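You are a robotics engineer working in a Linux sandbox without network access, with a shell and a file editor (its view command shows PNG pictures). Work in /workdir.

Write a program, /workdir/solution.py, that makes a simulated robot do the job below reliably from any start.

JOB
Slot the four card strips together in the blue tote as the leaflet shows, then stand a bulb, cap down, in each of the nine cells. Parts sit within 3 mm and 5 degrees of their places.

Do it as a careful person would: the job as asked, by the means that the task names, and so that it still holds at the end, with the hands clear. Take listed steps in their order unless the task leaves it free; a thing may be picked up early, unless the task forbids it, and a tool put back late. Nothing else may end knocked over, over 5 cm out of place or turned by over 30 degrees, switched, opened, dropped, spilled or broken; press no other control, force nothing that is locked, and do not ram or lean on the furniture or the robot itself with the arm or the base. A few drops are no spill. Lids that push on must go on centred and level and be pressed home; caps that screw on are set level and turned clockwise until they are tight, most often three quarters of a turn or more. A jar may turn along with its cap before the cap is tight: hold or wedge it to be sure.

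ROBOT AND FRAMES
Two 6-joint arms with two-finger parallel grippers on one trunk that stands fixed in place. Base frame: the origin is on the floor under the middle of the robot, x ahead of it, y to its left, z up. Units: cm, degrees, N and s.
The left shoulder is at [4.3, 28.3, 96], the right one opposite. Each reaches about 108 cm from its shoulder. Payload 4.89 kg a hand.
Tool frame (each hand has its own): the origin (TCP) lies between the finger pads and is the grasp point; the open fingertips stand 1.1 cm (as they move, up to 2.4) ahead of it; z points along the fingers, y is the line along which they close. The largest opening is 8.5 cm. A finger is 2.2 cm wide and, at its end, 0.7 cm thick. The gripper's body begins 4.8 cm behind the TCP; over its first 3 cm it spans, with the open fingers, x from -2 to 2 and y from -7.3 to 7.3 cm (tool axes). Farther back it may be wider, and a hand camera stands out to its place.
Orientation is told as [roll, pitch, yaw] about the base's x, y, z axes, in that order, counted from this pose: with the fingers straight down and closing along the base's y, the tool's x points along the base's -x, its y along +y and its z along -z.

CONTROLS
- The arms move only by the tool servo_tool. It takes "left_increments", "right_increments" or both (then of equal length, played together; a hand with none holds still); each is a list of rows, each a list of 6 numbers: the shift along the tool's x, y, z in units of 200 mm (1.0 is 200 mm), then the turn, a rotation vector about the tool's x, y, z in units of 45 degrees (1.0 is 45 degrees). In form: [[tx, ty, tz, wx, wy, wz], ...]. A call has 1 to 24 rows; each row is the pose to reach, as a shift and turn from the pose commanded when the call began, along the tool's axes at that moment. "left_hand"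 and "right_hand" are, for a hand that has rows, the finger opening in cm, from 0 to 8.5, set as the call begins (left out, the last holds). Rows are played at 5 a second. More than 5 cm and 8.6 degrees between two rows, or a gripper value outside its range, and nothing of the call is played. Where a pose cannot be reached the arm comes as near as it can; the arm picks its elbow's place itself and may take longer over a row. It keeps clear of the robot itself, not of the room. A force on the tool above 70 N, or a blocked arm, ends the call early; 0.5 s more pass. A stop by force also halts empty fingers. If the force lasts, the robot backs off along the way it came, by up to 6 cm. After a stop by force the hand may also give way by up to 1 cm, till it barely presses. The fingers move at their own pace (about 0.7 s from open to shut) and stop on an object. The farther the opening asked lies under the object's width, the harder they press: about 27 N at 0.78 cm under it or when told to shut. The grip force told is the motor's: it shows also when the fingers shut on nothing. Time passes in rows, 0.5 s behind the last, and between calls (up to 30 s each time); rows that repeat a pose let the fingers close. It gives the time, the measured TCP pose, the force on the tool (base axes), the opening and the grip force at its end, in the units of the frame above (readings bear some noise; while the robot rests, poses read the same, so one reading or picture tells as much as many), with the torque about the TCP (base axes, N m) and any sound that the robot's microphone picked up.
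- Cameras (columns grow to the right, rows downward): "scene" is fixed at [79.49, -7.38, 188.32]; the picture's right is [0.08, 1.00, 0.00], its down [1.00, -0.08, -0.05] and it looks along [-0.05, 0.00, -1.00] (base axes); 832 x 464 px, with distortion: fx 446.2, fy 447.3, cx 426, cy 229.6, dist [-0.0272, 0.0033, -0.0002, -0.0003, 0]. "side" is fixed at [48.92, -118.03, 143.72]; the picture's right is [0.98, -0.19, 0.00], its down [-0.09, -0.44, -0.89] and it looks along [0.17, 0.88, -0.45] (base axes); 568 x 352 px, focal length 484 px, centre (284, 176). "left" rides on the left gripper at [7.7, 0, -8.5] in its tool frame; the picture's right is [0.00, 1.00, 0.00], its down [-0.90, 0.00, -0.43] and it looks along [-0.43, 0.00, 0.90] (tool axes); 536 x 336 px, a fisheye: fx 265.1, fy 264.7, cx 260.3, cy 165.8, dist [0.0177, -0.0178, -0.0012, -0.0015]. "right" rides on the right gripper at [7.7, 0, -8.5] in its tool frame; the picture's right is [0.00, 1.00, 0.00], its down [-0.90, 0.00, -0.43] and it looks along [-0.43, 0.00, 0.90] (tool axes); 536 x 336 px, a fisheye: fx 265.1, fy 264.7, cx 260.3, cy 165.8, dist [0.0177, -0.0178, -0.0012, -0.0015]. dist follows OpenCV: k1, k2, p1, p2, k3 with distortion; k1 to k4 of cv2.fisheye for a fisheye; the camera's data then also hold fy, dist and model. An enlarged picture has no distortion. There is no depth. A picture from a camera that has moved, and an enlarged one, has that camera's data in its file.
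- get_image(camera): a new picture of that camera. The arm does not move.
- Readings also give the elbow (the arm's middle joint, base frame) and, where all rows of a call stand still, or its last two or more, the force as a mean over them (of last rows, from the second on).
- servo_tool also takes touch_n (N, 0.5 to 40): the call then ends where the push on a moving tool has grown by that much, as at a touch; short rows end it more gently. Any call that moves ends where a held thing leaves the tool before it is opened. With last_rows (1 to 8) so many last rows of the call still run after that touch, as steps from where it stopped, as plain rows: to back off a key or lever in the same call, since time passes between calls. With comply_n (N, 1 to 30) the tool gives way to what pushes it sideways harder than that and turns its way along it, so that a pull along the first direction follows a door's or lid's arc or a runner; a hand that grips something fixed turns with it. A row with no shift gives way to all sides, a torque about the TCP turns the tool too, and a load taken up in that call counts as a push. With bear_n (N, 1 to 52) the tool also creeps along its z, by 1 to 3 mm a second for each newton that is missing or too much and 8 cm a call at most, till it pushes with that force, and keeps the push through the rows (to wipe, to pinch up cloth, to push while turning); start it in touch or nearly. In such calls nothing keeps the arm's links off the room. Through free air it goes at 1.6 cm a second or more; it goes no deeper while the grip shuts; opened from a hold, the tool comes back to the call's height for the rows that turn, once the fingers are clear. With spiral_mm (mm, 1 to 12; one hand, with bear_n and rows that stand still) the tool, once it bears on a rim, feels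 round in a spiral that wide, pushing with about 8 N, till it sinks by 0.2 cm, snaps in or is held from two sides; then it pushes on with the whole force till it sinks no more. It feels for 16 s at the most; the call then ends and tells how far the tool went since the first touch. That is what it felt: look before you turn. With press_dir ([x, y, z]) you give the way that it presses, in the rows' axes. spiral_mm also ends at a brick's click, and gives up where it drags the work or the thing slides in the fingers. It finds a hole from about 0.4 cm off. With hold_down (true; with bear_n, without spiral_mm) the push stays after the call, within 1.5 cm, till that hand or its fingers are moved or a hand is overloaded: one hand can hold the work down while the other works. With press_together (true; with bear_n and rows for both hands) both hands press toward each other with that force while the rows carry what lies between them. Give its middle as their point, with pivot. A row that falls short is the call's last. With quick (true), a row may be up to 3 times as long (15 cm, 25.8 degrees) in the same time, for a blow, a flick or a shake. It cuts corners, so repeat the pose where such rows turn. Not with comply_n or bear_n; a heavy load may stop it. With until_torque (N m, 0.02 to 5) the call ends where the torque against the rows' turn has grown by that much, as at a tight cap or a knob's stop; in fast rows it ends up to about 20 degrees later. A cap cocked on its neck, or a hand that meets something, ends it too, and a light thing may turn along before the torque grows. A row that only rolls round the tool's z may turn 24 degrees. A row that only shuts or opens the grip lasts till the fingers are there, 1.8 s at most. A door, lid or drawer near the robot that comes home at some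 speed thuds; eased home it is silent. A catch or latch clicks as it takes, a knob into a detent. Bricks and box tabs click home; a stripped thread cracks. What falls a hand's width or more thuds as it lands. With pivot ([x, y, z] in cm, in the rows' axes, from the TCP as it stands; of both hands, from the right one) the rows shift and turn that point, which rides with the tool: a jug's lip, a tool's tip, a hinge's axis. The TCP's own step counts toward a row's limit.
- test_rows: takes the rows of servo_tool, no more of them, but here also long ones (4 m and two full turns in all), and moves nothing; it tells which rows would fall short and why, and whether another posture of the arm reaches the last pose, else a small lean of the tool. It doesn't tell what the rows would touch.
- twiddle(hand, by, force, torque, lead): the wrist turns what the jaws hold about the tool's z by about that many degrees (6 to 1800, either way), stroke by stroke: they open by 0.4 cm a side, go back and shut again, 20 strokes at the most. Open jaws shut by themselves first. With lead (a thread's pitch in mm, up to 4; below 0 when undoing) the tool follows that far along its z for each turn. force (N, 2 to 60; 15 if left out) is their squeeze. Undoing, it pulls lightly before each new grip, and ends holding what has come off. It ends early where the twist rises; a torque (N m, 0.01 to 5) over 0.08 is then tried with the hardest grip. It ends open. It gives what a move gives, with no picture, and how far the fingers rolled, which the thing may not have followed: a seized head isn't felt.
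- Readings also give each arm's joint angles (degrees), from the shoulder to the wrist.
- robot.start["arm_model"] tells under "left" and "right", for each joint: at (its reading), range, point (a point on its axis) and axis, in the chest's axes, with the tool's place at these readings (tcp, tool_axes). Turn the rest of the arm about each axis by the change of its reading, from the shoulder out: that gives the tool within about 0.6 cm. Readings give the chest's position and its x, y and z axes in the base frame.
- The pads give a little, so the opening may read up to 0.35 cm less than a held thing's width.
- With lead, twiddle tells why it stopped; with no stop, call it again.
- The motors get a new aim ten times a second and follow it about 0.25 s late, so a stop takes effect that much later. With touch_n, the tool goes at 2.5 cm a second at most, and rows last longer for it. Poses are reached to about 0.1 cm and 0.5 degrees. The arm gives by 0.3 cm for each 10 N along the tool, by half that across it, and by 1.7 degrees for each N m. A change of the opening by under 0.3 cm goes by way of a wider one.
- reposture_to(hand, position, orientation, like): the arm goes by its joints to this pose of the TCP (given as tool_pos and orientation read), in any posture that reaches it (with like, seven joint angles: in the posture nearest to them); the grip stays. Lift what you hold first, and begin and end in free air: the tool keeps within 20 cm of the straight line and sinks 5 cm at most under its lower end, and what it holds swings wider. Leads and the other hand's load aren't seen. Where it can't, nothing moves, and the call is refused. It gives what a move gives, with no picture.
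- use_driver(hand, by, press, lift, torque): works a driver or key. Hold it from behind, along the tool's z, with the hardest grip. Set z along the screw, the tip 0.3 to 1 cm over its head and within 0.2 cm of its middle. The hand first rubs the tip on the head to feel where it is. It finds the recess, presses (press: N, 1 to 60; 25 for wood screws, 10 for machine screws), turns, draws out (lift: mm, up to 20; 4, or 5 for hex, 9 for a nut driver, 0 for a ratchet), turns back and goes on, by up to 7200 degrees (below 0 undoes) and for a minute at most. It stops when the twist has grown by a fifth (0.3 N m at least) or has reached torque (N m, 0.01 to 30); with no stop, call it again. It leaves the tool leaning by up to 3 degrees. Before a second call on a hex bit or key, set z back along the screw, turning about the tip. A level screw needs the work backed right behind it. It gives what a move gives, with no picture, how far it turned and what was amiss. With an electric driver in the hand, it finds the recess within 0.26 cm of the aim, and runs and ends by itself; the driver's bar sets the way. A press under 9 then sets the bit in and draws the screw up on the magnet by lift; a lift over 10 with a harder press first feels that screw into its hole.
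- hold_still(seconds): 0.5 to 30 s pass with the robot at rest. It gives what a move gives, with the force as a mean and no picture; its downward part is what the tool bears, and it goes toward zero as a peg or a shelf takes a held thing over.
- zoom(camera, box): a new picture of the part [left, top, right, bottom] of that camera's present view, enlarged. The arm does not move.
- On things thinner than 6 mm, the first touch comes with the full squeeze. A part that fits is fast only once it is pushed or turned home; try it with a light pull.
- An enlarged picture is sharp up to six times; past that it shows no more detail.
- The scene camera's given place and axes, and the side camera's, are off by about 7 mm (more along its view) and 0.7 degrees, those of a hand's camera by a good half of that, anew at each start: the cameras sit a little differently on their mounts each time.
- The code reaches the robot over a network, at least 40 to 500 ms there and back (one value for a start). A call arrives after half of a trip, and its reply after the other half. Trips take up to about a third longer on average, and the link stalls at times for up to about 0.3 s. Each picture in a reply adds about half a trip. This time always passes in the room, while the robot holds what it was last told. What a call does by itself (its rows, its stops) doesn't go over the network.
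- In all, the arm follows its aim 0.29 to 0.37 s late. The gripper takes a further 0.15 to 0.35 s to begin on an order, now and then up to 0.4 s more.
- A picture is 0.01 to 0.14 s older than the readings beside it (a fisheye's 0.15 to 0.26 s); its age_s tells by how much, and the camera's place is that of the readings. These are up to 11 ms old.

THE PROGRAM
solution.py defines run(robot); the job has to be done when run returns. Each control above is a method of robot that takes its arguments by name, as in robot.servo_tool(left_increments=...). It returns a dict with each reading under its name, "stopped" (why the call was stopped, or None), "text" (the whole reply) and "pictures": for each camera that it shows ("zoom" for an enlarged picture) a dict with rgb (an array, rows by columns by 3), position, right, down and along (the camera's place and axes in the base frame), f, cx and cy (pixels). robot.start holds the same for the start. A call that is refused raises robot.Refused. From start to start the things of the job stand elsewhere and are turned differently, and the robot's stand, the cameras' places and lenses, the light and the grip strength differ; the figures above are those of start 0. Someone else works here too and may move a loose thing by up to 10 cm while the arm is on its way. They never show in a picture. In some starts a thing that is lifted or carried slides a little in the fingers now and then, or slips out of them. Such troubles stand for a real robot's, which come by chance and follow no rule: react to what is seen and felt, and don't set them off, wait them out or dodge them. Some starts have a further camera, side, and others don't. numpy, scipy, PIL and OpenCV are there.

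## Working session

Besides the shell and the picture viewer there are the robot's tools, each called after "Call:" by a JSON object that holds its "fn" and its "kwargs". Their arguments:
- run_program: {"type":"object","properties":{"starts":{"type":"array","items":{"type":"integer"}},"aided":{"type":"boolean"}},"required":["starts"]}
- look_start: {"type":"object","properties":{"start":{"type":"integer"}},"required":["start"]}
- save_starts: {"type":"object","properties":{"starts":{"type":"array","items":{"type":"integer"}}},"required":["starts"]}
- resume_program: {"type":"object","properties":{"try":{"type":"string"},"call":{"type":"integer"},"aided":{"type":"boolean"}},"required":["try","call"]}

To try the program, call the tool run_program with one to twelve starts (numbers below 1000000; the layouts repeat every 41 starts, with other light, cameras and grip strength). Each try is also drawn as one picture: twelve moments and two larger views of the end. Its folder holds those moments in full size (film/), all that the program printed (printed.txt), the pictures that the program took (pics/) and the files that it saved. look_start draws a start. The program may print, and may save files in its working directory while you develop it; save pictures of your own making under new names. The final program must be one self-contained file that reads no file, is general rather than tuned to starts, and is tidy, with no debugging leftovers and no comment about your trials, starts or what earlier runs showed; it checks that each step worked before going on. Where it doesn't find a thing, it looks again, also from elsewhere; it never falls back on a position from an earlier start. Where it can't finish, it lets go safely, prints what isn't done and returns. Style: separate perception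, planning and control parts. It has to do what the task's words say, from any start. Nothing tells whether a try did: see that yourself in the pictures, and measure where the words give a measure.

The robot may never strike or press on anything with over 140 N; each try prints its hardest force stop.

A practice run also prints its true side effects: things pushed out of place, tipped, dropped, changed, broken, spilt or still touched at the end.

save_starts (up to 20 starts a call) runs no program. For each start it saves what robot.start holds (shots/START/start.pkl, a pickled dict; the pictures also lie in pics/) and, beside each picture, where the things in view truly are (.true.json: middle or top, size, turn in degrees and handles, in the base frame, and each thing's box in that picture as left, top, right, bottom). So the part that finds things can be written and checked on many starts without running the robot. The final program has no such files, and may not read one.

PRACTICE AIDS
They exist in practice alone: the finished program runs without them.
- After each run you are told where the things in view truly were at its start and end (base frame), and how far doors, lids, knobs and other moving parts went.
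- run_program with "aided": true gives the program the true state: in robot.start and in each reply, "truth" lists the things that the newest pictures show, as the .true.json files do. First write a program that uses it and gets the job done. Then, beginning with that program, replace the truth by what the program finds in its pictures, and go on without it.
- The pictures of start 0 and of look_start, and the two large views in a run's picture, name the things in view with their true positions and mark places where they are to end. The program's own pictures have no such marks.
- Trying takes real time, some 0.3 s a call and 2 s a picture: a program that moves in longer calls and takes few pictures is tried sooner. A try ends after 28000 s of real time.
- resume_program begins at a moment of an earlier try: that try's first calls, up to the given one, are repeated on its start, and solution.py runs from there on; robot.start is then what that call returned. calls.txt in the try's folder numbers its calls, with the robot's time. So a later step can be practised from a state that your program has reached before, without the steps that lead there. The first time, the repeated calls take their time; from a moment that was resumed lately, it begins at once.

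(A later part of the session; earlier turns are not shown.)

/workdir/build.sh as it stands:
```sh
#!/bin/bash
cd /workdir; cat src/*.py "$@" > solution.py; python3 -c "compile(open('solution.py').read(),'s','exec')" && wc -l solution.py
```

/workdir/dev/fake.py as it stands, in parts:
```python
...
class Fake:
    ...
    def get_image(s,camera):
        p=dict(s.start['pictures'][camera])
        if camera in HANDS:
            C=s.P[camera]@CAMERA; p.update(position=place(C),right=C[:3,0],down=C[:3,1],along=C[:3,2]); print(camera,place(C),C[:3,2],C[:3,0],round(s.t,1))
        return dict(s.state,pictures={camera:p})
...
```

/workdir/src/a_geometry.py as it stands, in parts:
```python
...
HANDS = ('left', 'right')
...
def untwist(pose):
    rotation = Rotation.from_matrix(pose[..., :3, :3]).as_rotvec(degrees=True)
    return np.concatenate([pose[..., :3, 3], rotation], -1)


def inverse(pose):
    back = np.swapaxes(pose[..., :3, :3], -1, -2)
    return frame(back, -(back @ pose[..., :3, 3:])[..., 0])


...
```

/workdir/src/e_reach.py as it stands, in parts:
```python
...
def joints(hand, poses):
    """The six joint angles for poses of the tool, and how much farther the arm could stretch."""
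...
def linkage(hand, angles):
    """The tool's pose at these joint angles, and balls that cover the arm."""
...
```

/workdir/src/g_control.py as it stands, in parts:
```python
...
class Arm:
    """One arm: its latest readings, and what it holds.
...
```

View /workdir/view/m.png

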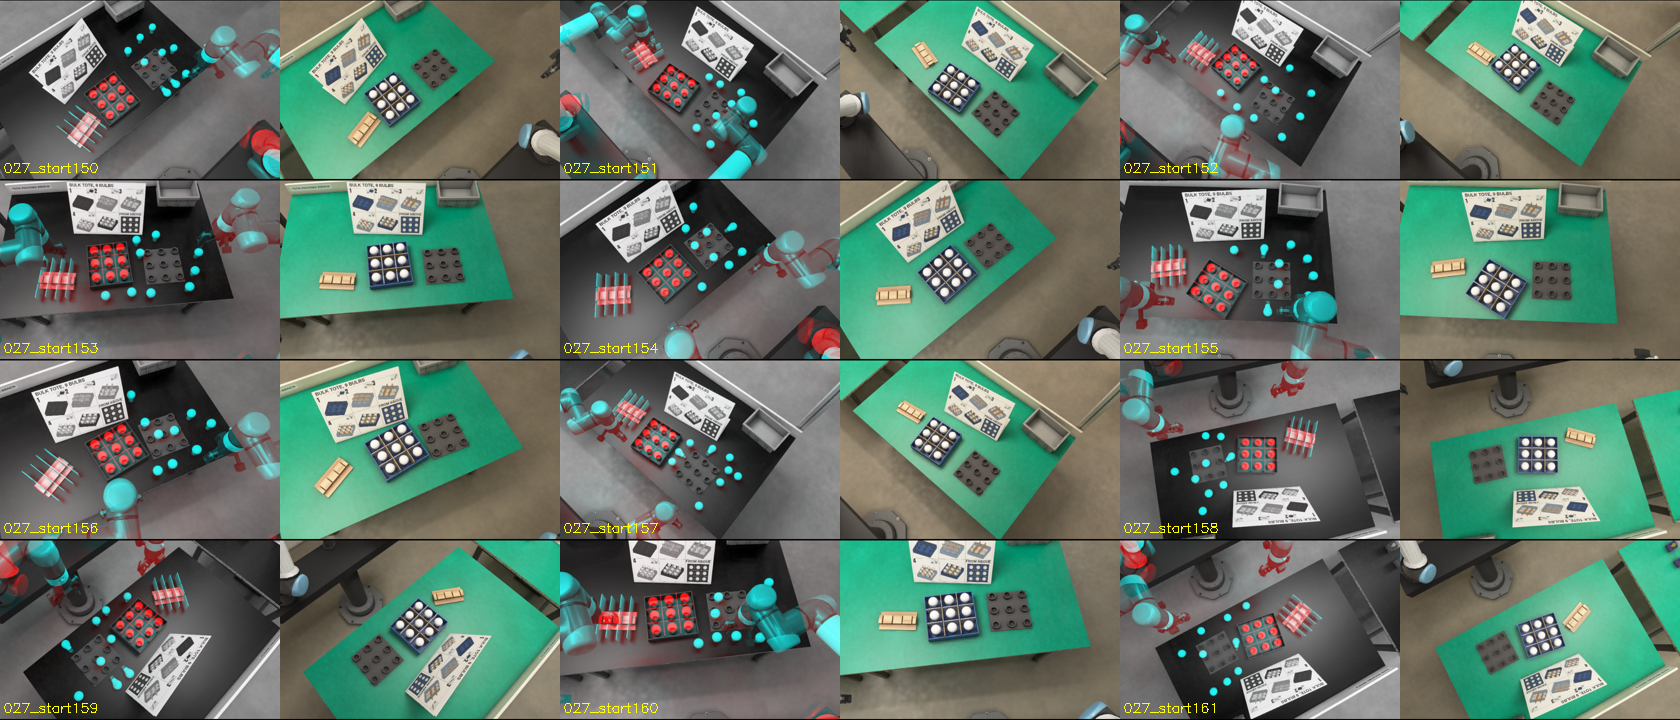

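View /workdir/runs/027_start155/film.png

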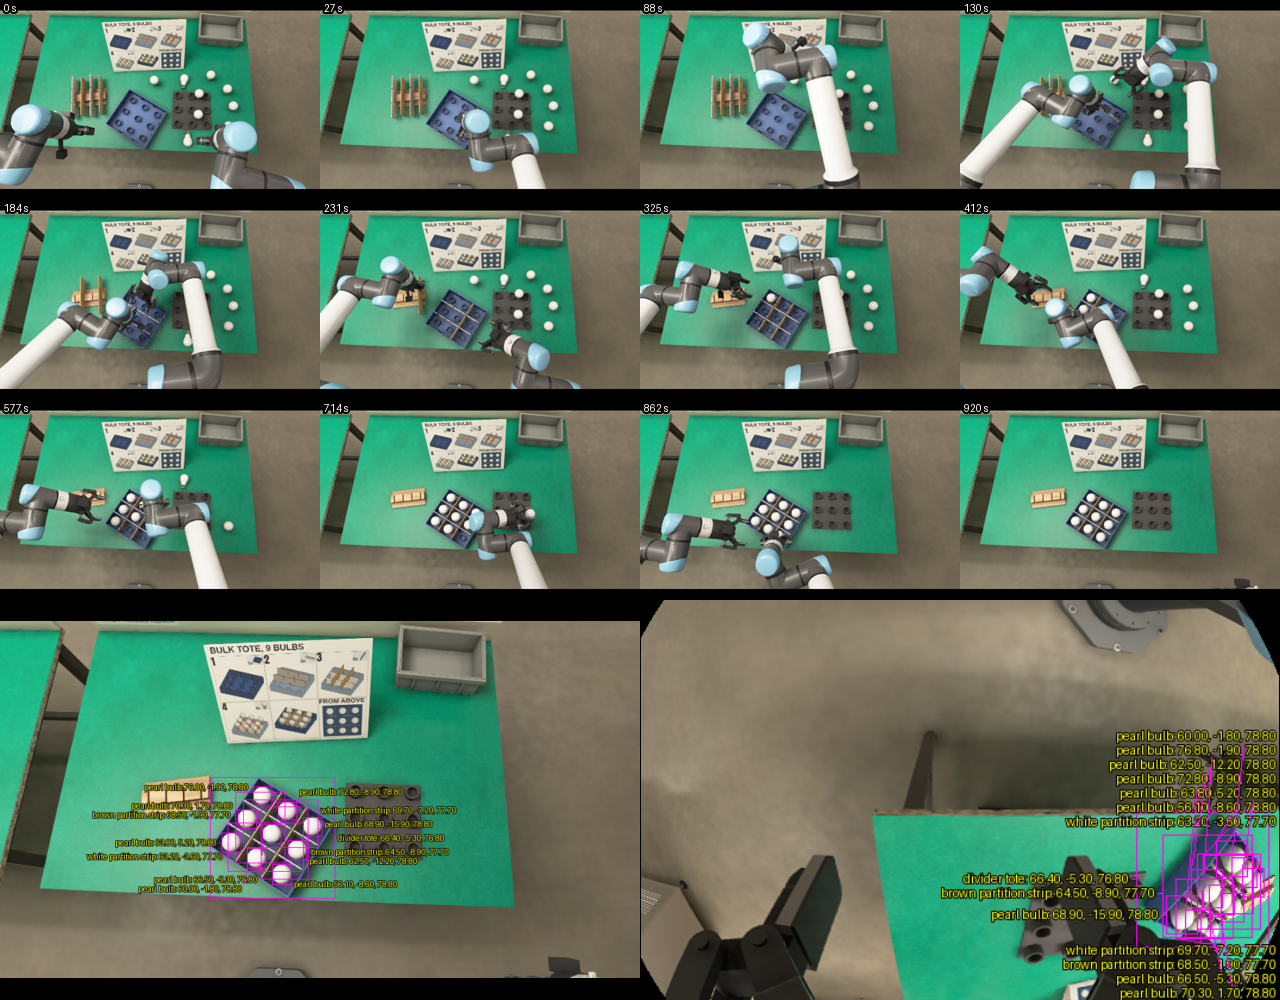

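```bash
cd /workdir; ./build.sh dev/rec.py dev/trace.py; cat src/e_reach.py; cat dev/rec.py; cat dev/lib.py
```

```text
2625 solution.py
# ======================================================================================
# Planning: where the arms reach, and the room that they need
# ======================================================================================

SIDE = {'left': 1, 'right': -1}
UPPER_ARM, FOREARM, ARM_OFFSET, WRIST_OFFSET, TOOL_LENGTH = 42.5, 39.2, 13.4, 10.0, 24.2
JOINT_LIMITS = np.array([[-150, -80, 8, -30, 20, -170], [55, 100, 158, 240, 160, 170]])
DOWN = np.diag([-1.0, 1.0, -1.0, 1.0])
CAMERA = frame(np.c_[Y, unit([-0.9, 0, -0.43]), unit([-0.43, 0, 0.9])], [7.7, 0, -8.5])
WIDE_OPEN = 8.5


def opposite(hand):
    return HANDS[1 - HANDS.index(hand)]


def shoulder(hand):
    return np.array([6.0, 42.0 * SIDE[hand], 96.0])


def bearings(radians):
    """The level direction at each bearing, and the one to the left of it."""
    out = np.stack([np.cos(radians), np.sin(radians), 0 * radians], -1)
    return out, np.cross(Z, out)


def joints(hand, poses):
    """The six joint angles for poses of the tool, and how much farther the arm could stretch."""
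    side, x, z = SIDE[hand], poses[..., :3, 0], poses[..., :3, 2]
    wrist = place(poses) - TOOL_LENGTH * z - shoulder(hand)
    aside = np.arcsin(np.clip(ARM_OFFSET / np.hypot(wrist[..., 0], wrist[..., 1]), -1, 1))
    bearing = np.arctan2(wrist[..., 1], wrist[..., 0]) + side * aside
    out, left = bearings(bearing)
    link = unit(np.cross(z, left))
    end = wrist - WRIST_OFFSET * link
    ahead, above = np.sum(end * out, -1), end[..., 2]
    length = np.hypot(ahead, above)
    elbow = np.arccos(np.clip((length ** 2 - UPPER_ARM ** 2 - FOREARM ** 2) / (2 * UPPER_ARM * FOREARM), -1, 1))
    lift = np.arctan2(ahead, above) - np.arctan2(FOREARM * np.sin(elbow), UPPER_ARM + FOREARM * np.cos(elbow))
    nod = lift + elbow - np.arctan2(-link[..., 2], np.sum(link * out, -1))
    swing = np.pi / 2 + side * np.arcsin(np.clip(np.sum(z * left, -1), -1, 1))
    roll = side * np.arctan2(np.sum(np.cross(z, link) * x, -1), -np.sum(link * x, -1))
    angles = np.degrees(np.stack([-side * bearing, lift, elbow, nod, swing, roll], -1))
    return angles, UPPER_ARM + FOREARM - length


def linkage(hand, angles):
    """The tool's pose at these joint angles, and balls that cover the arm."""
    side = SIDE[hand]
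    base, lift, bend, nod, swing, roll = np.moveaxis(np.radians(angles)[..., None], -2, 0)
    out, left = bearings(-side * base[..., 0])
    inward = -side * left
    elbow = shoulder(hand) + UPPER_ARM * (np.sin(lift) * out + np.cos(lift) * Z)
    end = elbow + FOREARM * (np.sin(lift + bend) * out + np.cos(lift + bend) * Z)
    link = np.cos(lift + bend - nod) * out - np.sin(lift + bend - nod) * Z
    corner = end + ARM_OFFSET * inward
    wrist = corner + WRIST_OFFSET * link
    z = np.sin(swing) * np.cross(left, link) + np.cos(swing) * inward
    x = np.sin(side * roll) * np.cross(z, link) - np.cos(roll) * link
    limbs = [(shoulder(hand) + 14 * inward, elbow + 14 * inward, 6.5, 5), (elbow, elbow + 7 * inward, 7.0, 2),
             (elbow, end, 4.8, 8), (end - 2 * inward, corner, 4.6, 4), (corner - 2 * link, wrist, 4.6, 3),
             (wrist - 2 * z, wrist + 4 * z, 4.6, 2)]
    balls = [np.concatenate([a + share * (b - a), 0 * roll + radius], -1)
             for a, b, radius, count in limbs for share in np.linspace(0, 1, count)]
    return frame(np.stack([x, np.cross(z, x), z], -1), wrist + TOOL_LENGTH * z), np.stack(balls, -2)


def reachable(hand, poses, spare=0.4):
    angles, slack = joints(hand, poses)
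    return (slack > spare) & np.all((angles > JOINT_LIMITS[0]) & (angles < JOINT_LIMITS[1]), axis=-1)


def fingertip(opening):
    """How far the fingertips stand ahead of the TCP."""
    return np.sqrt(5.7 ** 2 - (opening / 2 - 0.52) ** 2) - 3.25


def finger_balls(opening):
    """Balls in the tool's frame that cover the two fingers."""
    tip, pad = fingertip(opening), opening / 2
    finger = [(x, pad + 0.35, tip - 0.35, 0.35) for x in (-0.75, 0, 0.75)]
    for x in (-1, 1):
        finger += [(0.45 * x, pad + 0.65, tip - back, 0.65) for back in (1.3, 2.2, 3.1)]
        finger += [(0.75 * x, pad + 0.95, tip - back, 0.35) for back in (1.0, 1.7)]
    return np.vstack([finger, np.multiply(finger, [1, -1, 1, 1])])


def hand_balls(opening):
    """Balls in the tool's frame that cover the gripper and its camera."""
    tip, pad = fingertip(opening), opening / 2
    links = [(0, 5.3, tip - 9, 1.9), (0, 2, -7, 2.3)]
    for x in (-1, 1):
        links += [(x, pad + 1.2, tip - 4.4, 0.95), (x, pad + 2.7, tip - 4.9, 0.95),
                  (0.8 * x, pad / 2 + 4.2, tip - 6.8, 1.3)]
    body = [(0, 0, -11, 4.0), (0, 0, -15, 4.0), (0, 0, -19, 4.2), (-4.4, 0, -10.2, 2.6),
            (8.2, 0, -9.8, 2.4), (5.2, 0, -12, 2.2)]
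    return np.vstack([finger_balls(opening), links, np.multiply(links, [1, -1, 1, 1]), body])


def rider_balls(opening, load=None):
    """Balls in the tool's frame that cover the hand and its load."""
    cargo = [Solids(balls=load.balls()).moved(load.pose).balls] if load else []
    return np.vstack([hand_balls(opening)] + cargo)


def body_balls(hand, poses, riders):
    """The balls of the arm, and of what rides with the tool, for a pose or a stack of poses."""
    centres = apply(poses, riders[:, :3])
    radii = np.broadcast_to(riders[:, 3:], centres.shape[:-1] + (1,))
    return np.concatenate([linkage(hand, joints(hand, poses)[0])[1], np.concatenate([centres, radii], -1)], -2)


def least_gap(hand, poses, riders, solids):
    """The least gap between the solids and an arm with its riders.

    The arm's links count as thicker than they are, since a small turn of the tool swings them far."""
    balls = body_balls(hand, poses, riders)
    balls[..., :-len(riders), 3] += 2.5
    return (solids.distance(balls[..., :3], balls[..., 3] + 4.0) - balls[..., 3]).min(-1)


def room(hand, poses, riders, solids):
    """The least gap in each of the poses; -9 where the arm does not reach."""
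    gaps = np.full(poses.shape[:-2], -9.0)
    good = reachable(hand, poses)
    if good.any():
        gaps[good] = least_gap(hand, poses[good], riders, solids)
    return gaps


def effort(hand, start, poses):
    """Roughly how many seconds it takes to get from one pose to each of the others."""
    change = np.abs(joints(hand, poses)[0] - joints(hand, start)[0])
    return np.maximum(change.max(-1) / 40, gap(start, poses) / 20)


def straight(a, b):
    step = untwist(inverse(a) @ b)
    return between(a, b, int(max(np.linalg.norm(step[:3]) / 0.8, np.linalg.norm(step[3:]) / 1.6)) + 1)


def swept(hand, a, b, direct):
    """The way from a to b with the joints turning evenly, or with the TCP kept on a direct line."""
    first, last = joints(hand, a)[0], joints(hand, b)[0]
    steps = int(max(np.abs(last - first).sum() / 2, gap(a, b) / 0.8)) + 1
    shares = np.arange(1, steps + 1)[:, None] / steps
    path = linkage(hand, first + shares * (last - first))[0]
    return frame(path[:, :3, :3], place(a) + shares * (place(b) - place(a))) if direct else path


def backed(poses, distance):
    return poses @ shift(-distance * Z)


def drawn_back(hand, pose, distance):
    """The pose drawn back along the fingers by a distance, or as far as the arm reaches."""
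    poses = backed(pose, np.linspace(0, distance, 17)[:, None])
    return poses[np.argmin([*reachable(hand, poses[1:]), False])]


def lifted(poses, distance):
    return shift(distance * Z) @ poses


def raised(hand, pose, height):
    """The pose lifted to a height, and drawn toward the shoulder as far as the reach demands."""
    if place(pose)[2] >= height:
        return pose
    inward = unit((shoulder(hand) - place(pose)) * [1, 1, 0])
    poses = shift(np.outer(np.arange(0, 12, 0.5), inward) + (height - place(pose)[2]) * Z) @ pose
    return poses[np.argmax(reachable(hand, poses, 0.8))]


def way_up(hand, pose, height, riders, solids):
    """Two poses by which a hand rises to a height. Under an overhang it first draws back along its fingers."""
    for distance in (0, 4, 8, 12):
        start = drawn_back(hand, pose, distance)
        top = raised(hand, start, height)
        gaps = least_gap(hand, np.concatenate([[start], straight(start, top)]), riders, solids)
        if gaps.min() > min(gaps[0], 0.2) - 0.1:
            break
    return start, top


def plan_arch(hand, start, goal, riders, solids, margin=2.2):
    """The lowest clear way between two poses, or None. A long way passes above a standing bulb's height."""
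    ends = np.stack([start, goal])
    end_room = least_gap(hand, ends, riders, solids)
    lowest = min(place(start)[2], place(goal)[2])
    for height in [lowest] + [h for h in (86, 88, 90, 91.5, 93, 95, 98, 102, 107, 114, 122) if h > lowest + 0.5]:
        a, b = raised(hand, start, height), raised(hand, goal, height)
        bottom = (apply(np.stack([a, b]), riders[:, :3])[..., 2] - riders[:, 3]).min()
        if bottom < TABLE + 10.3 and np.linalg.norm(place(a - b)[:2]) > 6:
            continue
        for direct in (True, False):
            path = np.concatenate([straight(start, a), swept(hand, a, b, direct), straight(b, goal)])
            away = np.stack([gap(path, end) + angle(path[:, :3, 0], end[:3, 0]) / 6 for end in ends], -1)
            needed = np.minimum(margin, (end_room - 0.15 + 0.2 * np.maximum(away - 4, 0)).min(-1))
            jumps = np.abs(np.diff(joints(hand, path)[0], axis=0)).max()
            checked = (np.arange(len(path)) % 2 == 0) & (away[:, 0] > 1)
            if jumps < 30 and np.all(room(hand, path[checked], riders, solids) >= needed[checked]):
                return path
    return None


def plan_route(hand, start, goal, riders, solids):
    """A clear way between two poses, if need be a tighter one or one with a detour; or None."""
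    for margin in (2.2, 1.0, 0.2):
        path = plan_arch(hand, start, goal, riders, solids, margin)
        if path is not None:
            return path
    vias = np.array([via for end in (start, goal) for via in (backed(end, 10), *shift(12 * circle(6)) @ end)])
    for via in vias[room(hand, vias, riders, solids) > 2.2]:
        first = plan_arch(hand, start, via, riders, solids, 1.0)
        second = None if first is None else plan_arch(hand, via, goal, riders, solids, 1.0)
        if second is not None:
            return np.concatenate([first, second])
    return None


def tool_turns(leans, yaws=12):
    """Poses of a tool that points down or leans to some side, at each turn about its own axis."""
    axes = circle(12)
    tilts = np.concatenate([turn(axes, np.full(12, lean))[:12 if lean else 1] for lean in leans])
    return (tilts[:, None] @ turn(Z, np.arange(yaws) * 360 / yaws) @ DOWN).reshape(-1, 4, 4)


def viewpoints(target, distances, leans=(0, 15, 30, 45)):
    """Poses of the tool whose camera has the target a little above the middle of its picture."""
    sights = apply(CAMERA, np.outer(distances, unit([0, -0.12, 1])))
    return (shift(target) @ tool_turns(leans)[:, None] @ shift(-sights)).reshape(-1, 4, 4)


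def parked(hand):
    """A pose beside the table that leaves the table in sight and within the other arm's reach."""
    return standing(36, 60 * SIDE[hand], 0, 104) @ DOWN




# ---- development recorder ----
import pickle as _pk, time as _time, traceback as _tb
class Rec:
    def __init__(s, robot):
        s.r = robot; s.start = robot.start; s.Refused = robot.Refused; s.log = [('start', {}, dict(robot.start), '')]; s.tag = ''; s.truth = robot.start.get('truth'); s.t = 0
    def __getattr__(s, name):
        def call(**k):
            r = getattr(s.r, name)(**k); s.log.append((name, k, dict(r), s.tag)); s.t = r.get('t', s.t)
            if r.get('truth'): s.truth = r['truth']
            return r
        return call
    def now(s): return len(s.log) - 1, s.t
    def save(s): _pk.dump(s.log, open('calls.pkl', 'wb'))
np.set_printoptions(precision=2, suppress=True, linewidth=160)
"""Load the source parts into one namespace, plus helpers for looking at data."""
import glob,pickle,json,sys,time
for _f in sorted(glob.glob('/workdir/src/*.py')): exec(compile(open(_f).read(),_f,'exec'))
sys.path.insert(0,'/workdir/dev'); sys.path.insert(0,'/workdir')
from mont import mont
np.set_printoptions(precision=2,suppress=True,linewidth=170)
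def start(s): return pickle.load(open(f'/workdir/shots/{s}/start.pkl','rb'))
def truth(s):
    out=[]
    for f in glob.glob(f'/workdir/shots/{s}/pics/*.true.json'):
        for t in json.load(open(f))['things']:
            if not any(o['name']==t['name'] and o['centre']==t['centre'] for o in out): out.append(t)
    return out
def draw(view,things,k=2,blockers=None,crop=True,coarse=False,pad=25):
    im=cv2.resize((view.rgb[...,::-1]*255).clip(0,255).astype(np.uint8),None,fx=k,fy=k,interpolation=cv2.INTER_CUBIC); U=[]
    for t in things:
        if not hasattr(t,'outline'): continue
        p,n,c=visible_outline(t,view,blockers or Solids(),coarse)
        for u in (view.project(p)+.5)*k-.5: cv2.circle(im,tuple((u*8).round().astype(int)),8,(0,0,255),-1,cv2.LINE_AA,3); U.append(u)
    if crop and U:
        a=np.maximum(np.min(U,0)-pad*k,0).astype(int); b=(np.max(U,0)+pad*k).astype(int); im=im[a[1]:b[1],a[0]:b[0]].copy()
    return im
def draw_balls(im,view,balls,k=1,col=(0,0,255)):
    for b in balls:
        u=(view.project(b[:3])+.5)*k-.5; r=b[3]/view.pixel(b[:3])*k
        if np.abs(u).max()<5000 and r<2000: cv2.circle(im,tuple(u.round().astype(int)),int(r),col,1,cv2.LINE_AA)
    return im
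def bgr(view,k=1): return cv2.resize((view.rgb[...,::-1]*255).clip(0,255).astype(np.uint8),None,fx=k,fy=k,interpolation=cv2.INTER_CUBIC)
import os
def named(T,n): return [t for t in T if n in t['name']]
def calls(run): return pickle.load(open(f'/workdir/runs/{run}/calls.pkl','rb'))
def arms_of(reply):
    class R: start=reply
    return {h:Arm(R,h) for h in HANDS}
def views_of(run):
    """All pictures of a recorded run: (tag, camera, view, truth, call index), and the mounts."""
    log=calls(run); mounts={c:np.zeros(6) for c in log[0][2]['pictures']}; out=[]; last=log[0][2]
    for i,(n,k,r,tag) in enumerate(log):
        if 'left_tool_pos' in r: last=r
        if n in ('get_image','zoom'):
            c=k['camera']; v=View(r['pictures'][c if n=='get_image' else 'zoom'],mounts[c]); A=arms_of(last)
            v.blockers=A['left'].solids()+A['right'].solids(); v.tag,v.cam,v.truth,v.i,v.arms,v.zoomed=tag,c,r.get('truth'),i,A,n=='zoom'; out.append(v)
    return out,mounts
RUNS=[f'008_start{s}' for s in (0,2,3,7,10,11,12,14)]
def calibrated(run):
    V,M=views_of(run); sc=[v for v in V if v.tag=='scene']; tv=[v for v in V if v.tag=='tote']
    tote=find_tote(sc)
    fit(tote,tv,flat(3,3),(2.5,1.5,1,.5),mounts=[M['left'],M['right']],mount_spread=[.3]*6)
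    sup=fit(tote,tv,flat(1,1),(.4,.25,.15,.1),mounts=[M['left'],M['right']],mount_spread=[.4]*6)
    sup2=fit(tote,[v for v in V if v.tag in('scene','scene_bulbs')],np.zeros(6),(3,2,1,.5,.3,.2),mounts=[M['scene']],mount_spread=[.7,.7,1.2,.7,.7,.7])
    return V,M,tote,sup,sup2
def show(ims,cols=2,w=700):
    ims=[np.rot90(i).copy() if i.shape[0]>1.6*i.shape[1] else i for i in ims]; mont(ims,'/workdir/view/m.png',cols,w)
def unplain(p):
    if p is None: return None
    return Strip(p[1],p[2].copy(),*p[3:]) if p[0]=='Strip' else globals()[p[0]](p[2].copy())
def cases(run,kind):
    log=calls(run); C,_=pickle.load(open(f'/workdir/runs/{run}/cases.pkl','rb')); out=[]
    for k,i,t,tool,vs,b in C:
        if k!=kind: continue
        V=[]; T=[]
        for j,cam,m,bx,bl in vs:
            r=log[j][2]; v=View(r['pictures'].get('zoom') or r['pictures'][cam],m); v.blockers=Solids(bx,bl); v.i,v.cam=j,cam; V.append(v); T+=r.get('truth') or []
        out.append((i,unplain(t),tool,V,Solids(*b),T))
    return out
def states(run): return pickle.load(open(f'/workdir/runs/{run}/cases.pkl','rb'))[1]
def world_of(st):
    w=World()
    for k,p in st['things'].items(): setattr(w,k,unplain(p))
    w.strips=[unplain(p) for p in st['strips']]; w.bulbs=[unplain(p) for p in st['bulbs']]; w.grooves,w.cells,w.spots,w.surveyed=set(st['grooves']),set(st['cells']),st['spots'],st['surveyed']; return w
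def views_in(run,a,b):
    """Views of calls a..b with the mounts of the next snapshot."""
    log=calls(run); S=states(run); st=next((s for s in S if s['i']>=b),S[-1]); out=[]; last=log[0][2]
    for i,(n,k,r,tag) in enumerate(log[:b+1]):
        if 'left_tool_pos' in r: last=r
        if n in ('get_image','zoom') and i>=a:
            c=k['camera']; v=View(r['pictures'][c if n=='get_image' else 'zoom'],st['mounts'].get(c,np.zeros(6))); A=arms_of(last)
            v.blockers=A['left'].solids()+A['right'].solids(); v.cam,v.truth,v.i=c,r.get('truth'),i; out.append(v)
    return out,world_of(st)
def table_from(spots):
    g=table_grid(2.0,TABLE); return g[np.linalg.norm(g[:,None,:2]-spots[:,:2],axis=2).min(1,initial=99)<10.1]
_world_of=world_of
def world_of(st):
    w=_world_of(st); w.table=table_from(w.spots); return w
def pic_view(run,name,mount=None):
    j=json.load(open(f'/workdir/runs/{run}/pics/{name}.json')); j['rgb']=cv2.imread(f'/workdir/runs/{run}/pics/{name}.png')[...,::-1]
    return View(j,np.zeros(6) if mount is None else mount)
def lines(im,v,segs,k=2,col=(0,0,255)):
    for a,b in segs:
        P=np.linspace(a,b,40); u=(v.project(P)+.5)*k-.5
        for q,ok in zip(u,v.shows(P)):
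            if ok: cv2.circle(im,tuple((q*8).round().astype(int)),8,col,-1,cv2.LINE_AA,3)
    return im
def box_lines(at,half):
    C=np.array(list(itertools.product((-1,1),repeat=3)))*half; W=apply(at,C)
    return [(W[i],W[j]) for i in range(8) for j in range(i) if np.sum(C[i]!=C[j])==1]
```

Call:
{"fn": "run_program", "kwargs": {"starts": [155,157], "aided": true}}

```text
start 155: the program ran to its end; ended at 801 s after 403 calls; force stops 0; side effects: none; picture: runs/028_start155/film.png
truly, at the start (base frame, cm): divider tote middle [66.3, -5.5, 76.8], turned -119.0 degrees; white partition strip middle [76.6, 30.5, 78.1], turned 8.0 degrees; brown partition strip middle [77.3, 25.6, 78.1], turned 8.0 degrees; white partition strip middle [78.0, 20.7, 78.1], turned 8.0 degrees; brown partition strip middle [78.8, 15.7, 78.1], turned 8.0 degrees; pearl bulb middle [88.9, -30.8, 76.0], turned -56.0 degrees; pearl bulb middle [80.5, -38.8, 79.0], turned 164.0 degrees; pearl bulb middle [91.9, -45.6, 78.4], turned 129.0 degrees; pearl bulb middle [87.6, -13.9, 78.4], turned 143.0 degrees; pearl bulb middle [83.9, -54.6, 78.4], turned 31.0 degrees; pearl bulb middle [74.4, -57.2, 78.4], turned 163.0 degrees; pearl bulb middle [63.5, -54.1, 78.4], turned 160.0 degrees; pearl bulb middle [56.7, -33.2, 76.0], turned 82.0 degrees; pearl bulb middle [69.0, -38.2, 79.0], turned 86.0 degrees; bulb carrier middle [72.5, -35.5, 75.4], turned -90.0 degrees; strip holder middle [77.7, 23.1, 75.3], turned -82.0 degrees
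truly, at the end (base frame, cm): divider tote middle [66.4, -5.4, 76.8], turned -119.0 degrees; white partition strip middle [69.6, -7.2, 77.7], turned 61.0 degrees; brown partition strip middle [64.4, -8.9, 77.7], turned -29.0 degrees; white partition strip middle [63.2, -3.5, 77.7], turned 61.0 degrees; brown partition strip middle [68.3, -1.8, 77.7], turned -29.0 degrees; pearl bulb middle [62.4, -12.3, 78.8], turned 147.0 degrees; pearl bulb middle [72.8, -8.9, 78.8], turned -12.0 degrees; pearl bulb middle [56.0, -8.8, 78.8], turned 178.0 degrees; pearl bulb middle [70.2, 1.5, 78.8], turned -98.0 degrees; pearl bulb middle [63.8, 5.2, 78.8], turned -36.0 degrees; pearl bulb middle [66.3, -5.5, 78.8], turned -90.0 degrees; pearl bulb middle [60.0, -1.7, 78.8], turned 174.0 degrees; pearl bulb middle [76.7, -2.1, 78.8], turned -35.0 degrees; pearl bulb middle [68.9, -15.9, 78.8], turned 75.0 degrees
Setback: something was heard to fall.
Done: four strips and nine bulbs are in the tote.
calls 403 t 801

start 157: the program ran to its end; ended at 752 s after 352 calls; force stops 0; side effects: none; picture: runs/028_start157/film.png
truly, at the start (base frame, cm): divider tote middle [80.9, -2.8, 76.8], turned -173.0 degrees; white partition strip middle [85.0, 33.9, 78.1], turned 8.0 degrees; brown partition strip middle [85.8, 28.9, 78.1], turned 8.0 degrees; white partition strip middle [86.5, 24.0, 78.1], turned 8.0 degrees; brown partition strip middle [87.2, 19.0, 78.1], turned 8.0 degrees; pearl bulb middle [93.1, -20.8, 78.4], turned -30.0 degrees; pearl bulb middle [66.7, -49.8, 78.4], turned 134.0 degrees; pearl bulb middle [84.9, -20.2, 76.0], turned -175.0 degrees; pearl bulb middle [101.7, -45.7, 78.4], turned 98.0 degrees; pearl bulb middle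 [95.4, -56.5, 78.4], turned -178.0 degrees; pearl bulb middle [98.9, -33.3, 76.0], turned 84.0 degrees; pearl bulb middle [76.5, -20.5, 78.4], turned -86.0 degrees; pearl bulb middle [85.5, -50.7, 78.4], turned -68.0 degrees; pearl bulb middle [94.7, -50.0, 78.4], turned -2.0 degrees; strip holder middle [86.1, 26.5, 75.3], turned -82.0 degrees; bulb carrier middle [82.5, -35.5, 75.4], turned -90.0 degrees
truly, at the end (base frame, cm): divider tote middle [80.8, -2.7, 76.8], turned -173.0 degrees; white partition strip middle [81.3, -6.4, 77.7], turned 7.0 degrees; brown partition strip middle [84.8, -2.2, 77.7], turned -83.0 degrees; white partition strip middle [80.4, 1.0, 77.7], turned 7.0 degrees; brown partition strip middle [76.9, -3.2, 77.7], turned -83.0 degrees; pearl bulb middle [89.6, -9.3, 78.8], turned 8.0 degrees; pearl bulb middle [71.9, 3.6, 78.8], turned -168.0 degrees; pearl bulb middle [73.7, -11.0, 78.8], turned 165.0 degrees; pearl bulb middle [87.9, 5.6, 78.8], turned 162.0 degrees; pearl bulb middle [88.8, -1.9, 78.8], turned -39.0 degrees; pearl bulb middle [72.9, -3.7, 78.8], turned 33.0 degrees; pearl bulb middle [81.7, -10.0, 78.8], turned 58.0 degrees; pearl bulb middle [80.9, -2.7, 78.8], turned 66.0 degrees; pearl bulb middle [79.9, 4.6, 78.8], turned 56.0 degrees
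Done: four strips and nine bulbs are in the tote.
calls 352 t 752
```

```bash
cd /workdir; for r in 155 157; do echo == $r; awk '{n=$4; sub("servo_tool","s",n); sub("get_image","I",n); if($2>540) printf "%s:%d%s ", $1,$2,n}' runs/027_start$r/calls.txt; echo; done; grep -E "TAKE|PUT|SETBACK|check" runs/028_start155/log.txt | cut -c1-190 | sed -n 13,70p
```

```text
== 155
235:540I 236:540I 237:543s 238:546s 239:548s 240:549s 241:553s 242:554s 243:556s 244:558s 245:558I 246:560s 247:564s 248:564I 249:565s 250:568s 251:570s 252:571s 253:576s 254:579s 255:579I 256:579I 257:582s 258:585s 259:588s 260:589s 261:591s 262:593s 263:593I 264:595s 265:598s 266:598I 267:599s 268:602s 269:604s 270:606s 271:610s 272:614s 273:619s 274:619I 275:619I 276:622s 277:625s 278:628s 279:630s 280:632s 281:634s 282:634I 283:636s 284:640s 285:640I 286:641s 287:644s 288:645s 289:647s 290:651s 291:655s 292:657s 293:657I 294:657I 295:661s 296:664s 297:664I 298:664I 299:667s 300:670s 301:673s 302:674s 303:676s 304:678s 305:678I 306:683s 307:685s 308:688s 309:688I 310:692s 311:692I 312:697s 313:702s 314:702I 315:703s 316:706s 317:708s 318:709s 319:713s 320:713I 321:718s 322:718I 323:722s 324:722I 325:726s 326:729s 327:730s 328:730I 329:734s 330:734I 331:738s 332:738I 333:743s 334:744s 335:744I 336:749s 337:749I 338:753s 339:753I 340:758s 341:762s 342:763s 343:766s 344:770s 345:773s 346:773I 347:775s 348:780s 349:780I 350:784s 351:787s 352:787I 353:791s 354:791I 355:795s 356:795I 357:806s 358:806I 359:810s 360:810I 361:813s 362:817s 363:817I 364:818s 365:821s 366:822s 367:824s 368:827s 369:831s 370:836s 371:836I 372:836I 373:840s 374:840I 375:848s 376:851s 377:854s 378:857s 379:858s 380:862s 381:862I 382:862I 383:865s 384:865I 385:873s 386:876s 387:879s 388:881s 389:883s 390:885s 391:885I 392:890s 393:893s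 394:893I 395:895s 396:899s 397:899I 398:903s 399:903I 400:907s 401:907I 402:911s 403:911I 404:920s 
== 157
229:540s 230:544s 231:545s 232:547s 233:549s 234:549I 235:552s 236:557s 237:557I 238:559s 239:562s 240:563s 241:565s 242:569s 243:573s 244:576s 245:582s 246:582I 247:582I 248:585s 249:588s 250:591s 251:592s 252:594s 253:596s 254:598s 255:599s 256:603s 257:604s 258:606s 259:608s 260:608I 261:618s 262:619s 263:622s 264:622I 265:628s 266:628I 267:636s 268:640s 269:645s 270:645I 271:647s 272:650s 273:652s 274:653s 275:658s 276:663s 277:663I 278:663I 279:668s 280:668I 281:676s 282:679s 283:683s 284:685s 285:687s 286:689s 287:689I 288:694s 289:696s 290:699s 291:699I 292:703s 293:703I 294:708s 295:713s 296:713I 297:715s 298:718s 299:720s 300:722s 301:725s 302:729s 303:733s 304:736s 305:737I 306:737I 307:737I 308:746s 309:749s 310:752s 311:752I 312:757s 313:758I 314:762s 315:762I 316:766s 317:769s 318:769I 319:774s 320:774I 321:778s 322:778I 323:783s 324:783I 325:789s 326:790I 327:794s 328:795I 329:798s 330:800s 331:802s 332:805s 333:810s 334:814s 335:817s 336:817I 337:819s 338:824s 339:825I 340:830s 341:831I 342:835s 343:835I 344:840s 345:840I 346:852s 347:852I 348:857s 349:857I 350:861s 351:866s 352:866I 353:867s 354:870s 355:872s 356:874s 357:877s 358:881s 359:887s 360:887I 361:888I 362:891s 363:891I 364:898s 365:902s 366:905s 367:907s 368:909s 369:911s 370:911I 371:915s 372:919s 373:919I 374:921s 375:925s 376:926I 377:930s 378:930I 379:934s 380:934I 381:939s 382:939I 383:949s 
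 92  191.8 TAKE left brown [78.8  15.61 78.11] yaw 8.4 tilt 0.0 err [ 0.1  -0.39  0.01] true yaw 8.0 tilt 0 [0.   0.   1.73] tool tilt 0 lean 0 open 3.0
103  209.4    fit check_load Tote 0.98 [ 0.02 -0.    0.   -0.    0.   -0.06]
103  209.4   check Tote ('brown', 1) off [ 0.07 -0.2   0.09 -0.81 -0.18  0.5 ] tray moved [0.02 0.01 0.  ]
112  225.4 PUT strip [('brown', -1), ('brown', 1), ('white', -1), ('white', 1)]
117  236.5 TAKE right Bulb [ 54.84 -33.34  76.49] yaw -88.4 tilt 77.2 err [ 0.06 -0.1   0.06] true yaw 82.0 tilt 79 [0.   0.77 0.99] tool tilt 39 lean 38 open 6.5
131  263.1    fit check_load Tote 0.97 [-0.07 -0.02 -0.   -0.   -0.    0.07]
131  263.1   check Tote (1, -1) off [-0.18 -0.1   0.03  1.48 -0.49  0.1 ] tray moved [-0.02 -0.06 -0.  ]
138  277.5 PUT bulb 1
138  277.5 TAKE right Bulb [ 87.61 -13.94  80.35] yaw 0.0 tilt 0.0 err [ 0.01 -0.04 -0.02] true yaw 143.0 tilt 0 [0.   0.   1.25] tool tilt 0 lean 0 open 6.5
150  302.1    fit check_load Tote 0.97 [ 0.02  0.01 -0.    0.   -0.   -0.1 ]
150  302.1   check Tote (1, 0) off [-0.1   0.    0.01  0.48 -0.08  0.09] tray moved [ 0.02  0.01 -0.  ]
157  315.8 PUT bulb 2
157  315.8 TAKE right Bulb [ 92.01 -45.68  80.35] yaw 0.0 tilt 0.0 err [ 0.11 -0.08 -0.02] true yaw 129.0 tilt 0 [0.   0.   1.25] tool tilt 0 lean 0 open 6.5
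161  322.5 SETBACK in take something was heard to fall
175  348.8 TAKE right Bulb [ 84.04 -54.64  80.35] yaw 0.0 tilt 0.0 err [ 0.14 -0.04 -0.02] true yaw 31.0 tilt 0 [0.   0.   1.25] tool tilt 0 lean 0 open 6.5
187  376.0    fit check_load Tote 0.97 [ 0.01  0.01 -0.   -0.    0.   -0.12]
187  376.0   check Tote (1, 1) off [ 0.19  0.15 -0.08  0.28  0.5   0.03] tray moved [ 0.02  0.02 -0.  ]
194  389.8 PUT bulb 3
194  389.8 TAKE right Bulb [ 80.57 -38.85  80.95] yaw 0.0 tilt 0.0 err [ 0.07 -0.05 -0.02] true yaw 164.0 tilt 0 [0.   0.   1.25] tool tilt 0 lean 0 open 6.5
206  413.1    fit check_load Tote 0.94 [-0.04 -0.01  0.    0.   -0.    0.15]
206  413.1   check Tote (0, -1) off [-0.29 -0.24  0.02  0.12  0.05 -0.22] tray moved [ 0.   -0.02  0.  ]
213  426.8 PUT bulb 4
213  426.8 TAKE right Bulb [ 74.5  -57.34  80.35] yaw 0.0 tilt 0.0 err [ 0.1  -0.14 -0.02] true yaw 163.0 tilt 0 [0.   0.   1.25] tool tilt 0 lean 0 open 6.5
225  448.4    fit check_load Tote 0.94 [ 0.   -0.03  0.    0.    0.   -0.01]
225  448.4   check Tote (0, 0) off [-0.15  0.17  0.16  0.09  0.23 -0.  ] tray moved [ 0.03 -0.01  0.  ]
232  462.1 PUT bulb 5
232  462.1 TAKE right Bulb [ 69.03 -38.27  80.95] yaw 0.0 tilt 0.0 err [ 0.03 -0.07 -0.02] true yaw 86.0 tilt 0 [0.   0.   1.25] tool tilt 0 lean 0 open 6.5
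243  481.3    fit check_load Tote 0.94 [ 0.05  0.05  0.    0.   -0.    0.09]
243  481.3   check Tote (-1, -1) off [-0.07 -0.31  0.37  0.44 -0.38 -0.09] tray moved [-0.    0.07  0.  ]
250  494.5 PUT bulb 6
250  494.5 TAKE right Bulb [ 63.53 -54.22  80.35] yaw 0.0 tilt 0.0 err [ 0.03 -0.12 -0.02] true yaw 160.0 tilt 0 [0.   0.   1.25] tool tilt 0 lean 0 open 6.5
263  520.9    fit check_load Tote 0.94 [-0.03 -0.03  0.    0.   -0.   -0.09]
263  520.9   check Tote (0, 1) off [ 0.36  0.25  0.1   0.42  0.14 -0.2 ] tray moved [ 0.02 -0.03  0.  ]
272  538.0 PUT bulb 7
278  550.3 TAKE right Bulb [ 90.74 -31.18  76.49] yaw 81.1 tilt 76.2 err [-0.05 -0.09  0.02] true yaw -56.0 tilt 78 [-0.38  1.06  0.55] tool tilt 22 lean 64 open 6.5
292  579.1    fit check_load Carrier 0.83 [ 0.02  0.01 -0.    0.   -0.    0.06]
292  579.1   check Carrier (-1, -1) off [-0.06  0.12  0.25 -0.32  1.76  0.03] tray moved [ 0.03 -0.   -0.  ]
302  594.9    fit check_load Carrier 0.82 [-0.01  0.   -0.    0.   -0.    0.03]
302  594.9   check Carrier (-1, -1) off [ 0.07  0.1   0.06 -0.05  0.37  0.09] tray moved [-0.01 -0.   -0.  ]
309  607.7 PUT bulb 7
316  622.2 TAKE right Bulb [ 64.46 -43.57  80.95] yaw -0.0 tilt 0.6 err [-0.02 -0.08 -0.02] true yaw 15.0 tilt 0 [0.   0.   1.25] tool tilt 1 lean 0 open 6.5
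328  644.9    fit check_load Tote 0.94 [ 0.05  0.   -0.   -0.   -0.    0.06]
328  644.9   check Tote (-1, 0) off [-0.12  0.24  0.24  0.19  0.46  0.05] tray moved [ 0.03  0.04 -0.  ]
335  658.0 PUT bulb 8
341  670.8 TAKE right Bulb [101.53 -44.89  76.41] yaw 99.8 tilt 76.8 err [ 0.04 -0.02 -0.04] true yaw 129.0 tilt 79 [ 0.    1.67 -4.1 ] tool tilt 3 lean 80 open 3.5
355  698.2   check NoneType None off [ 0.13 -0.15 -0.02  0.    2.71  0.22] tray moved [0. 0. 0.]
362  711.4 PUT bulb 8
369  724.5 TAKE right Bulb [ 73.88 -58.01  76.48] yaw -70.6 tilt 76.9 err [-0.01 -0.07  0.04] true yaw -39.0 tilt 78 [0.   0.43 1.17] tool tilt 57 lean 20 open 6.5
383  754.4    fit check_load Tote 0.97 [-0.02  0.01 -0.   -0.   -0.   -0.06]
383  754.4   check Tote (-1, 1) off [-0.24  0.15 -0.37  0.65  1.69 -0.03] tray moved [-0.02  0.   -0.  ]
390  769.2 PUT bulb 9
```

```bash
cd /workdir; cat > dev/probe.py <<'E'


import pickle as _pk
def run(robot):
    s = dict(robot.start); print(s['text'][:900])
    pics = {c: dict(robot.get_image(camera=c)) for c in ('scene', 'left', 'right')}
    _pk.dump((s, pics), open('probe.pkl', 'wb'))
E
./build.sh dev/probe.py
```

```text
2520 solution.py
```

Call:
{"fn": "resume_program", "kwargs": {"try": "027_start155", "call": 319, "aided": true}}

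```text
start 155: the program ran to its end; ended at 715 s after 3 calls; force stops 0; side effects: bulk bulb is still touched; picture: runs/029_start155/film.png
truly, at the start (base frame, cm): divider tote middle [66.3, -5.5, 76.8], turned -119.0 degrees; white partition strip middle [76.6, 30.5, 78.1], turned 8.0 degrees; brown partition strip middle [77.3, 25.6, 78.1], turned 8.0 degrees; white partition strip middle [78.0, 20.7, 78.1], turned 8.0 degrees; brown partition strip middle [78.8, 15.7, 78.1], turned 8.0 degrees; pearl bulb middle [88.9, -30.8, 76.0], turned -56.0 degrees; pearl bulb middle [80.5, -38.8, 79.0], turned 164.0 degrees; pearl bulb middle [91.9, -45.6, 78.4], turned 129.0 degrees; pearl bulb middle [87.6, -13.9, 78.4], turned 143.0 degrees; pearl bulb middle [83.9, -54.6, 78.4], turned 31.0 degrees; pearl bulb middle [74.4, -57.2, 78.4], turned 163.0 degrees; pearl bulb middle [63.5, -54.1, 78.4], turned 160.0 degrees; pearl bulb middle [56.7, -33.2, 76.0], turned 82.0 degrees; pearl bulb middle [69.0, -38.2, 79.0], turned 86.0 degrees; bulb carrier middle [72.5, -35.5, 75.4], turned -90.0 degrees; strip holder middle [77.7, 23.1, 75.3], turned -82.0 degrees
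truly, at the end (base frame, cm): divider tote middle [66.5, -5.4, 76.8], turned -119.0 degrees; white partition strip middle [69.7, -7.2, 77.7], turned 61.0 degrees; brown partition strip middle [64.5, -8.9, 77.7], turned -29.0 degrees; white partition strip middle [63.3, -3.6, 77.7], turned 61.0 degrees; brown partition strip middle [68.5, -1.9, 77.7], turned -29.0 degrees; pearl bulb middle [67.3, -44.0, 90.1], turned -75.0 degrees; pearl bulb middle [80.5, -38.8, 79.0], turned 164.0 degrees; pearl bulb middle [64.7, 4.8, 80.1], turned 63.0 degrees; pearl bulb middle [70.4, 1.6, 78.8], turned -98.0 degrees; pearl bulb middle [83.9, -54.6, 78.4], turned 31.0 degrees; pearl bulb middle [70.4, -15.8, 79.6], turned 167.0 degrees; pearl bulb middle [62.6, -12.4, 78.8], turned -17.0 degrees; pearl bulb middle [77.2, -3.0, 79.6], turned -13.0 degrees; pearl bulb middle [60.0, -1.8, 78.8], turned 100.0 degrees; bulb carrier middle [72.5, -35.5, 75.4], turned -90.0 degrees
t: 714.9
left_tool_pos: [35.87, 60.42, 103.54]
left_orientation: [-0.3, -0.5, -0.4]
left_contact_force: [-0.1, 0.5, -0.1]
left_torque: [0.02, 0.02, -0.02]
left_gripper_width: 8.51
left_finger_force: 0.1
left_joint angles: [-54.5, -22.3, 0.0, 123.5, 101.2, 89.4, -54.9]
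left_elbow: [-2.59, 28.29, 135.43]
right_tool_pos: [66.94, -41.51, 93.23]
right_orientation: [15.9, 63.4, 122.9]
right_contact_force: [-0.7, -0.1, 0.2]
right_torque: [0.0, 0.01, -0.05]
right_gripper_width: 4.44
right_finger_force: 22.7
right_joint angles: [8.3, 33.2, 0.0, 107.6, 154.9, 153.6, -113.5]
right_elbow: [28.66, -38.01, 131.88]
right hand out of reach, approached as far as the arm can: row 16 (row 16: the arm would meet the robot's body; short by 1.9 cm and 7.0 degrees)
right joints allow a turn about the tool's z of: [0.0, 0.0]
chest position: [0.01, 0.0, 95.99]
chest axes: [[1.0, 0.0, 0.0], [0.0, 1.0, 0.0], [0.0,
```

Call:
{"fn": "resume_program", "kwargs": {"try": "027_start157", "call": 307, "aided": true}}

```text
start 157: the program ran to its end; ended at 736 s after 3 calls; force stops 0; side effects: none; picture: runs/030_start157/film.png
truly, at the start (base frame, cm): divider tote middle [80.9, -2.8, 76.8], turned -173.0 degrees; white partition strip middle [85.0, 33.9, 78.1], turned 8.0 degrees; brown partition strip middle [85.8, 28.9, 78.1], turned 8.0 degrees; white partition strip middle [86.5, 24.0, 78.1], turned 8.0 degrees; brown partition strip middle [87.2, 19.0, 78.1], turned 8.0 degrees; pearl bulb middle [93.1, -20.8, 78.4], turned -30.0 degrees; pearl bulb middle [66.7, -49.8, 78.4], turned 134.0 degrees; pearl bulb middle [84.9, -20.2, 76.0], turned -175.0 degrees; pearl bulb middle [101.7, -45.7, 78.4], turned 98.0 degrees; pearl bulb middle [95.4, -56.5, 78.4], turned -178.0 degrees; pearl bulb middle [98.9, -33.3, 76.0], turned 84.0 degrees; pearl bulb middle [76.5, -20.5, 78.4], turned -86.0 degrees; pearl bulb middle [85.5, -50.7, 78.4], turned -68.0 degrees; pearl bulb middle [94.7, -50.0, 78.4], turned -2.0 degrees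; strip holder middle [86.1, 26.5, 75.3], turned -82.0 degrees; bulb carrier middle [82.5, -35.5, 75.4], turned -90.0 degrees
truly, at the end (base frame, cm): divider tote middle [80.9, -2.7, 76.8], turned -174.0 degrees; white partition strip middle [81.3, -6.3, 77.7], turned 6.0 degrees; brown partition strip middle [84.8, -2.2, 77.7], turned -84.0 degrees; white partition strip middle [80.4, 1.0, 77.7], turned 6.0 degrees; brown partition strip middle [76.9, -3.1, 77.7], turned -84.0 degrees; pearl bulb middle [90.6, -8.3, 79.6], turned 8.0 degrees; pearl bulb middle [70.7, 4.9, 79.5], turned 71.0 degrees; pearl bulb middle [74.1, -10.0, 80.2], turned 164.0 degrees; pearl bulb middle [87.9, 5.5, 78.8], turned 167.0 degrees; pearl bulb middle [87.8, -1.1, 79.6], turned -55.0 degrees; pearl bulb middle [99.0, -33.6, 76.0], turned 84.0 degrees; pearl bulb middle [76.5, -20.5, 78.4], turned -86.0 degrees; pearl bulb middle [85.5, -50.7, 78.4], turned -68.0 degrees; pearl bulb middle [94.7, -50.0, 78.4], turned -2.0 degrees; bulb carrier middle [82.5, -35.5, 75.4], turned -90.0 degrees
taken
```

```bash
cd /workdir; cat > dev/selfmap.py <<'E'


import pickle as _pk
def run(robot):
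    out = []
    for hand in HANDS:
        arm = Arm(robot, hand); q0 = joints(hand, arm.pose)[0]
        for nod in range(-30, 241, 15 if hand == 'right' else 45):
            for swing in (20, 35, 110, 120, 130, 140, 145, 150, 155, 160):
                for sign in (1, -1):
                    q1 = np.array([-10, 15, 95, nod, 90, 0.]); q2 = q1.copy(); q2[4] = swing
                    Q = [q0 + (q1 - q0) * k / 3 for k in (1, 2, 3)] + [(q1 + q2) / 2] + [q2 + np.eye(6)[5] * sign * r for r in range(0, 171, 10)]
                    Q = np.array(Q); rows = untwist(inverse(arm.pose) @ linkage(hand, Q)[0]) / Arm.ROW_UNITS
                    try: text = robot.test_rows(**{hand + '_increments': rows.tolist()})['text']
                    except robot.Refused as e: text = 'REFUSED ' + str(e)
                    out.append((hand, Q, text))
    _pk.dump(out, open('selfmap.pkl', 'wb'))
E
ls runs | tail -2
```

```text
029_start155
030_start157
```

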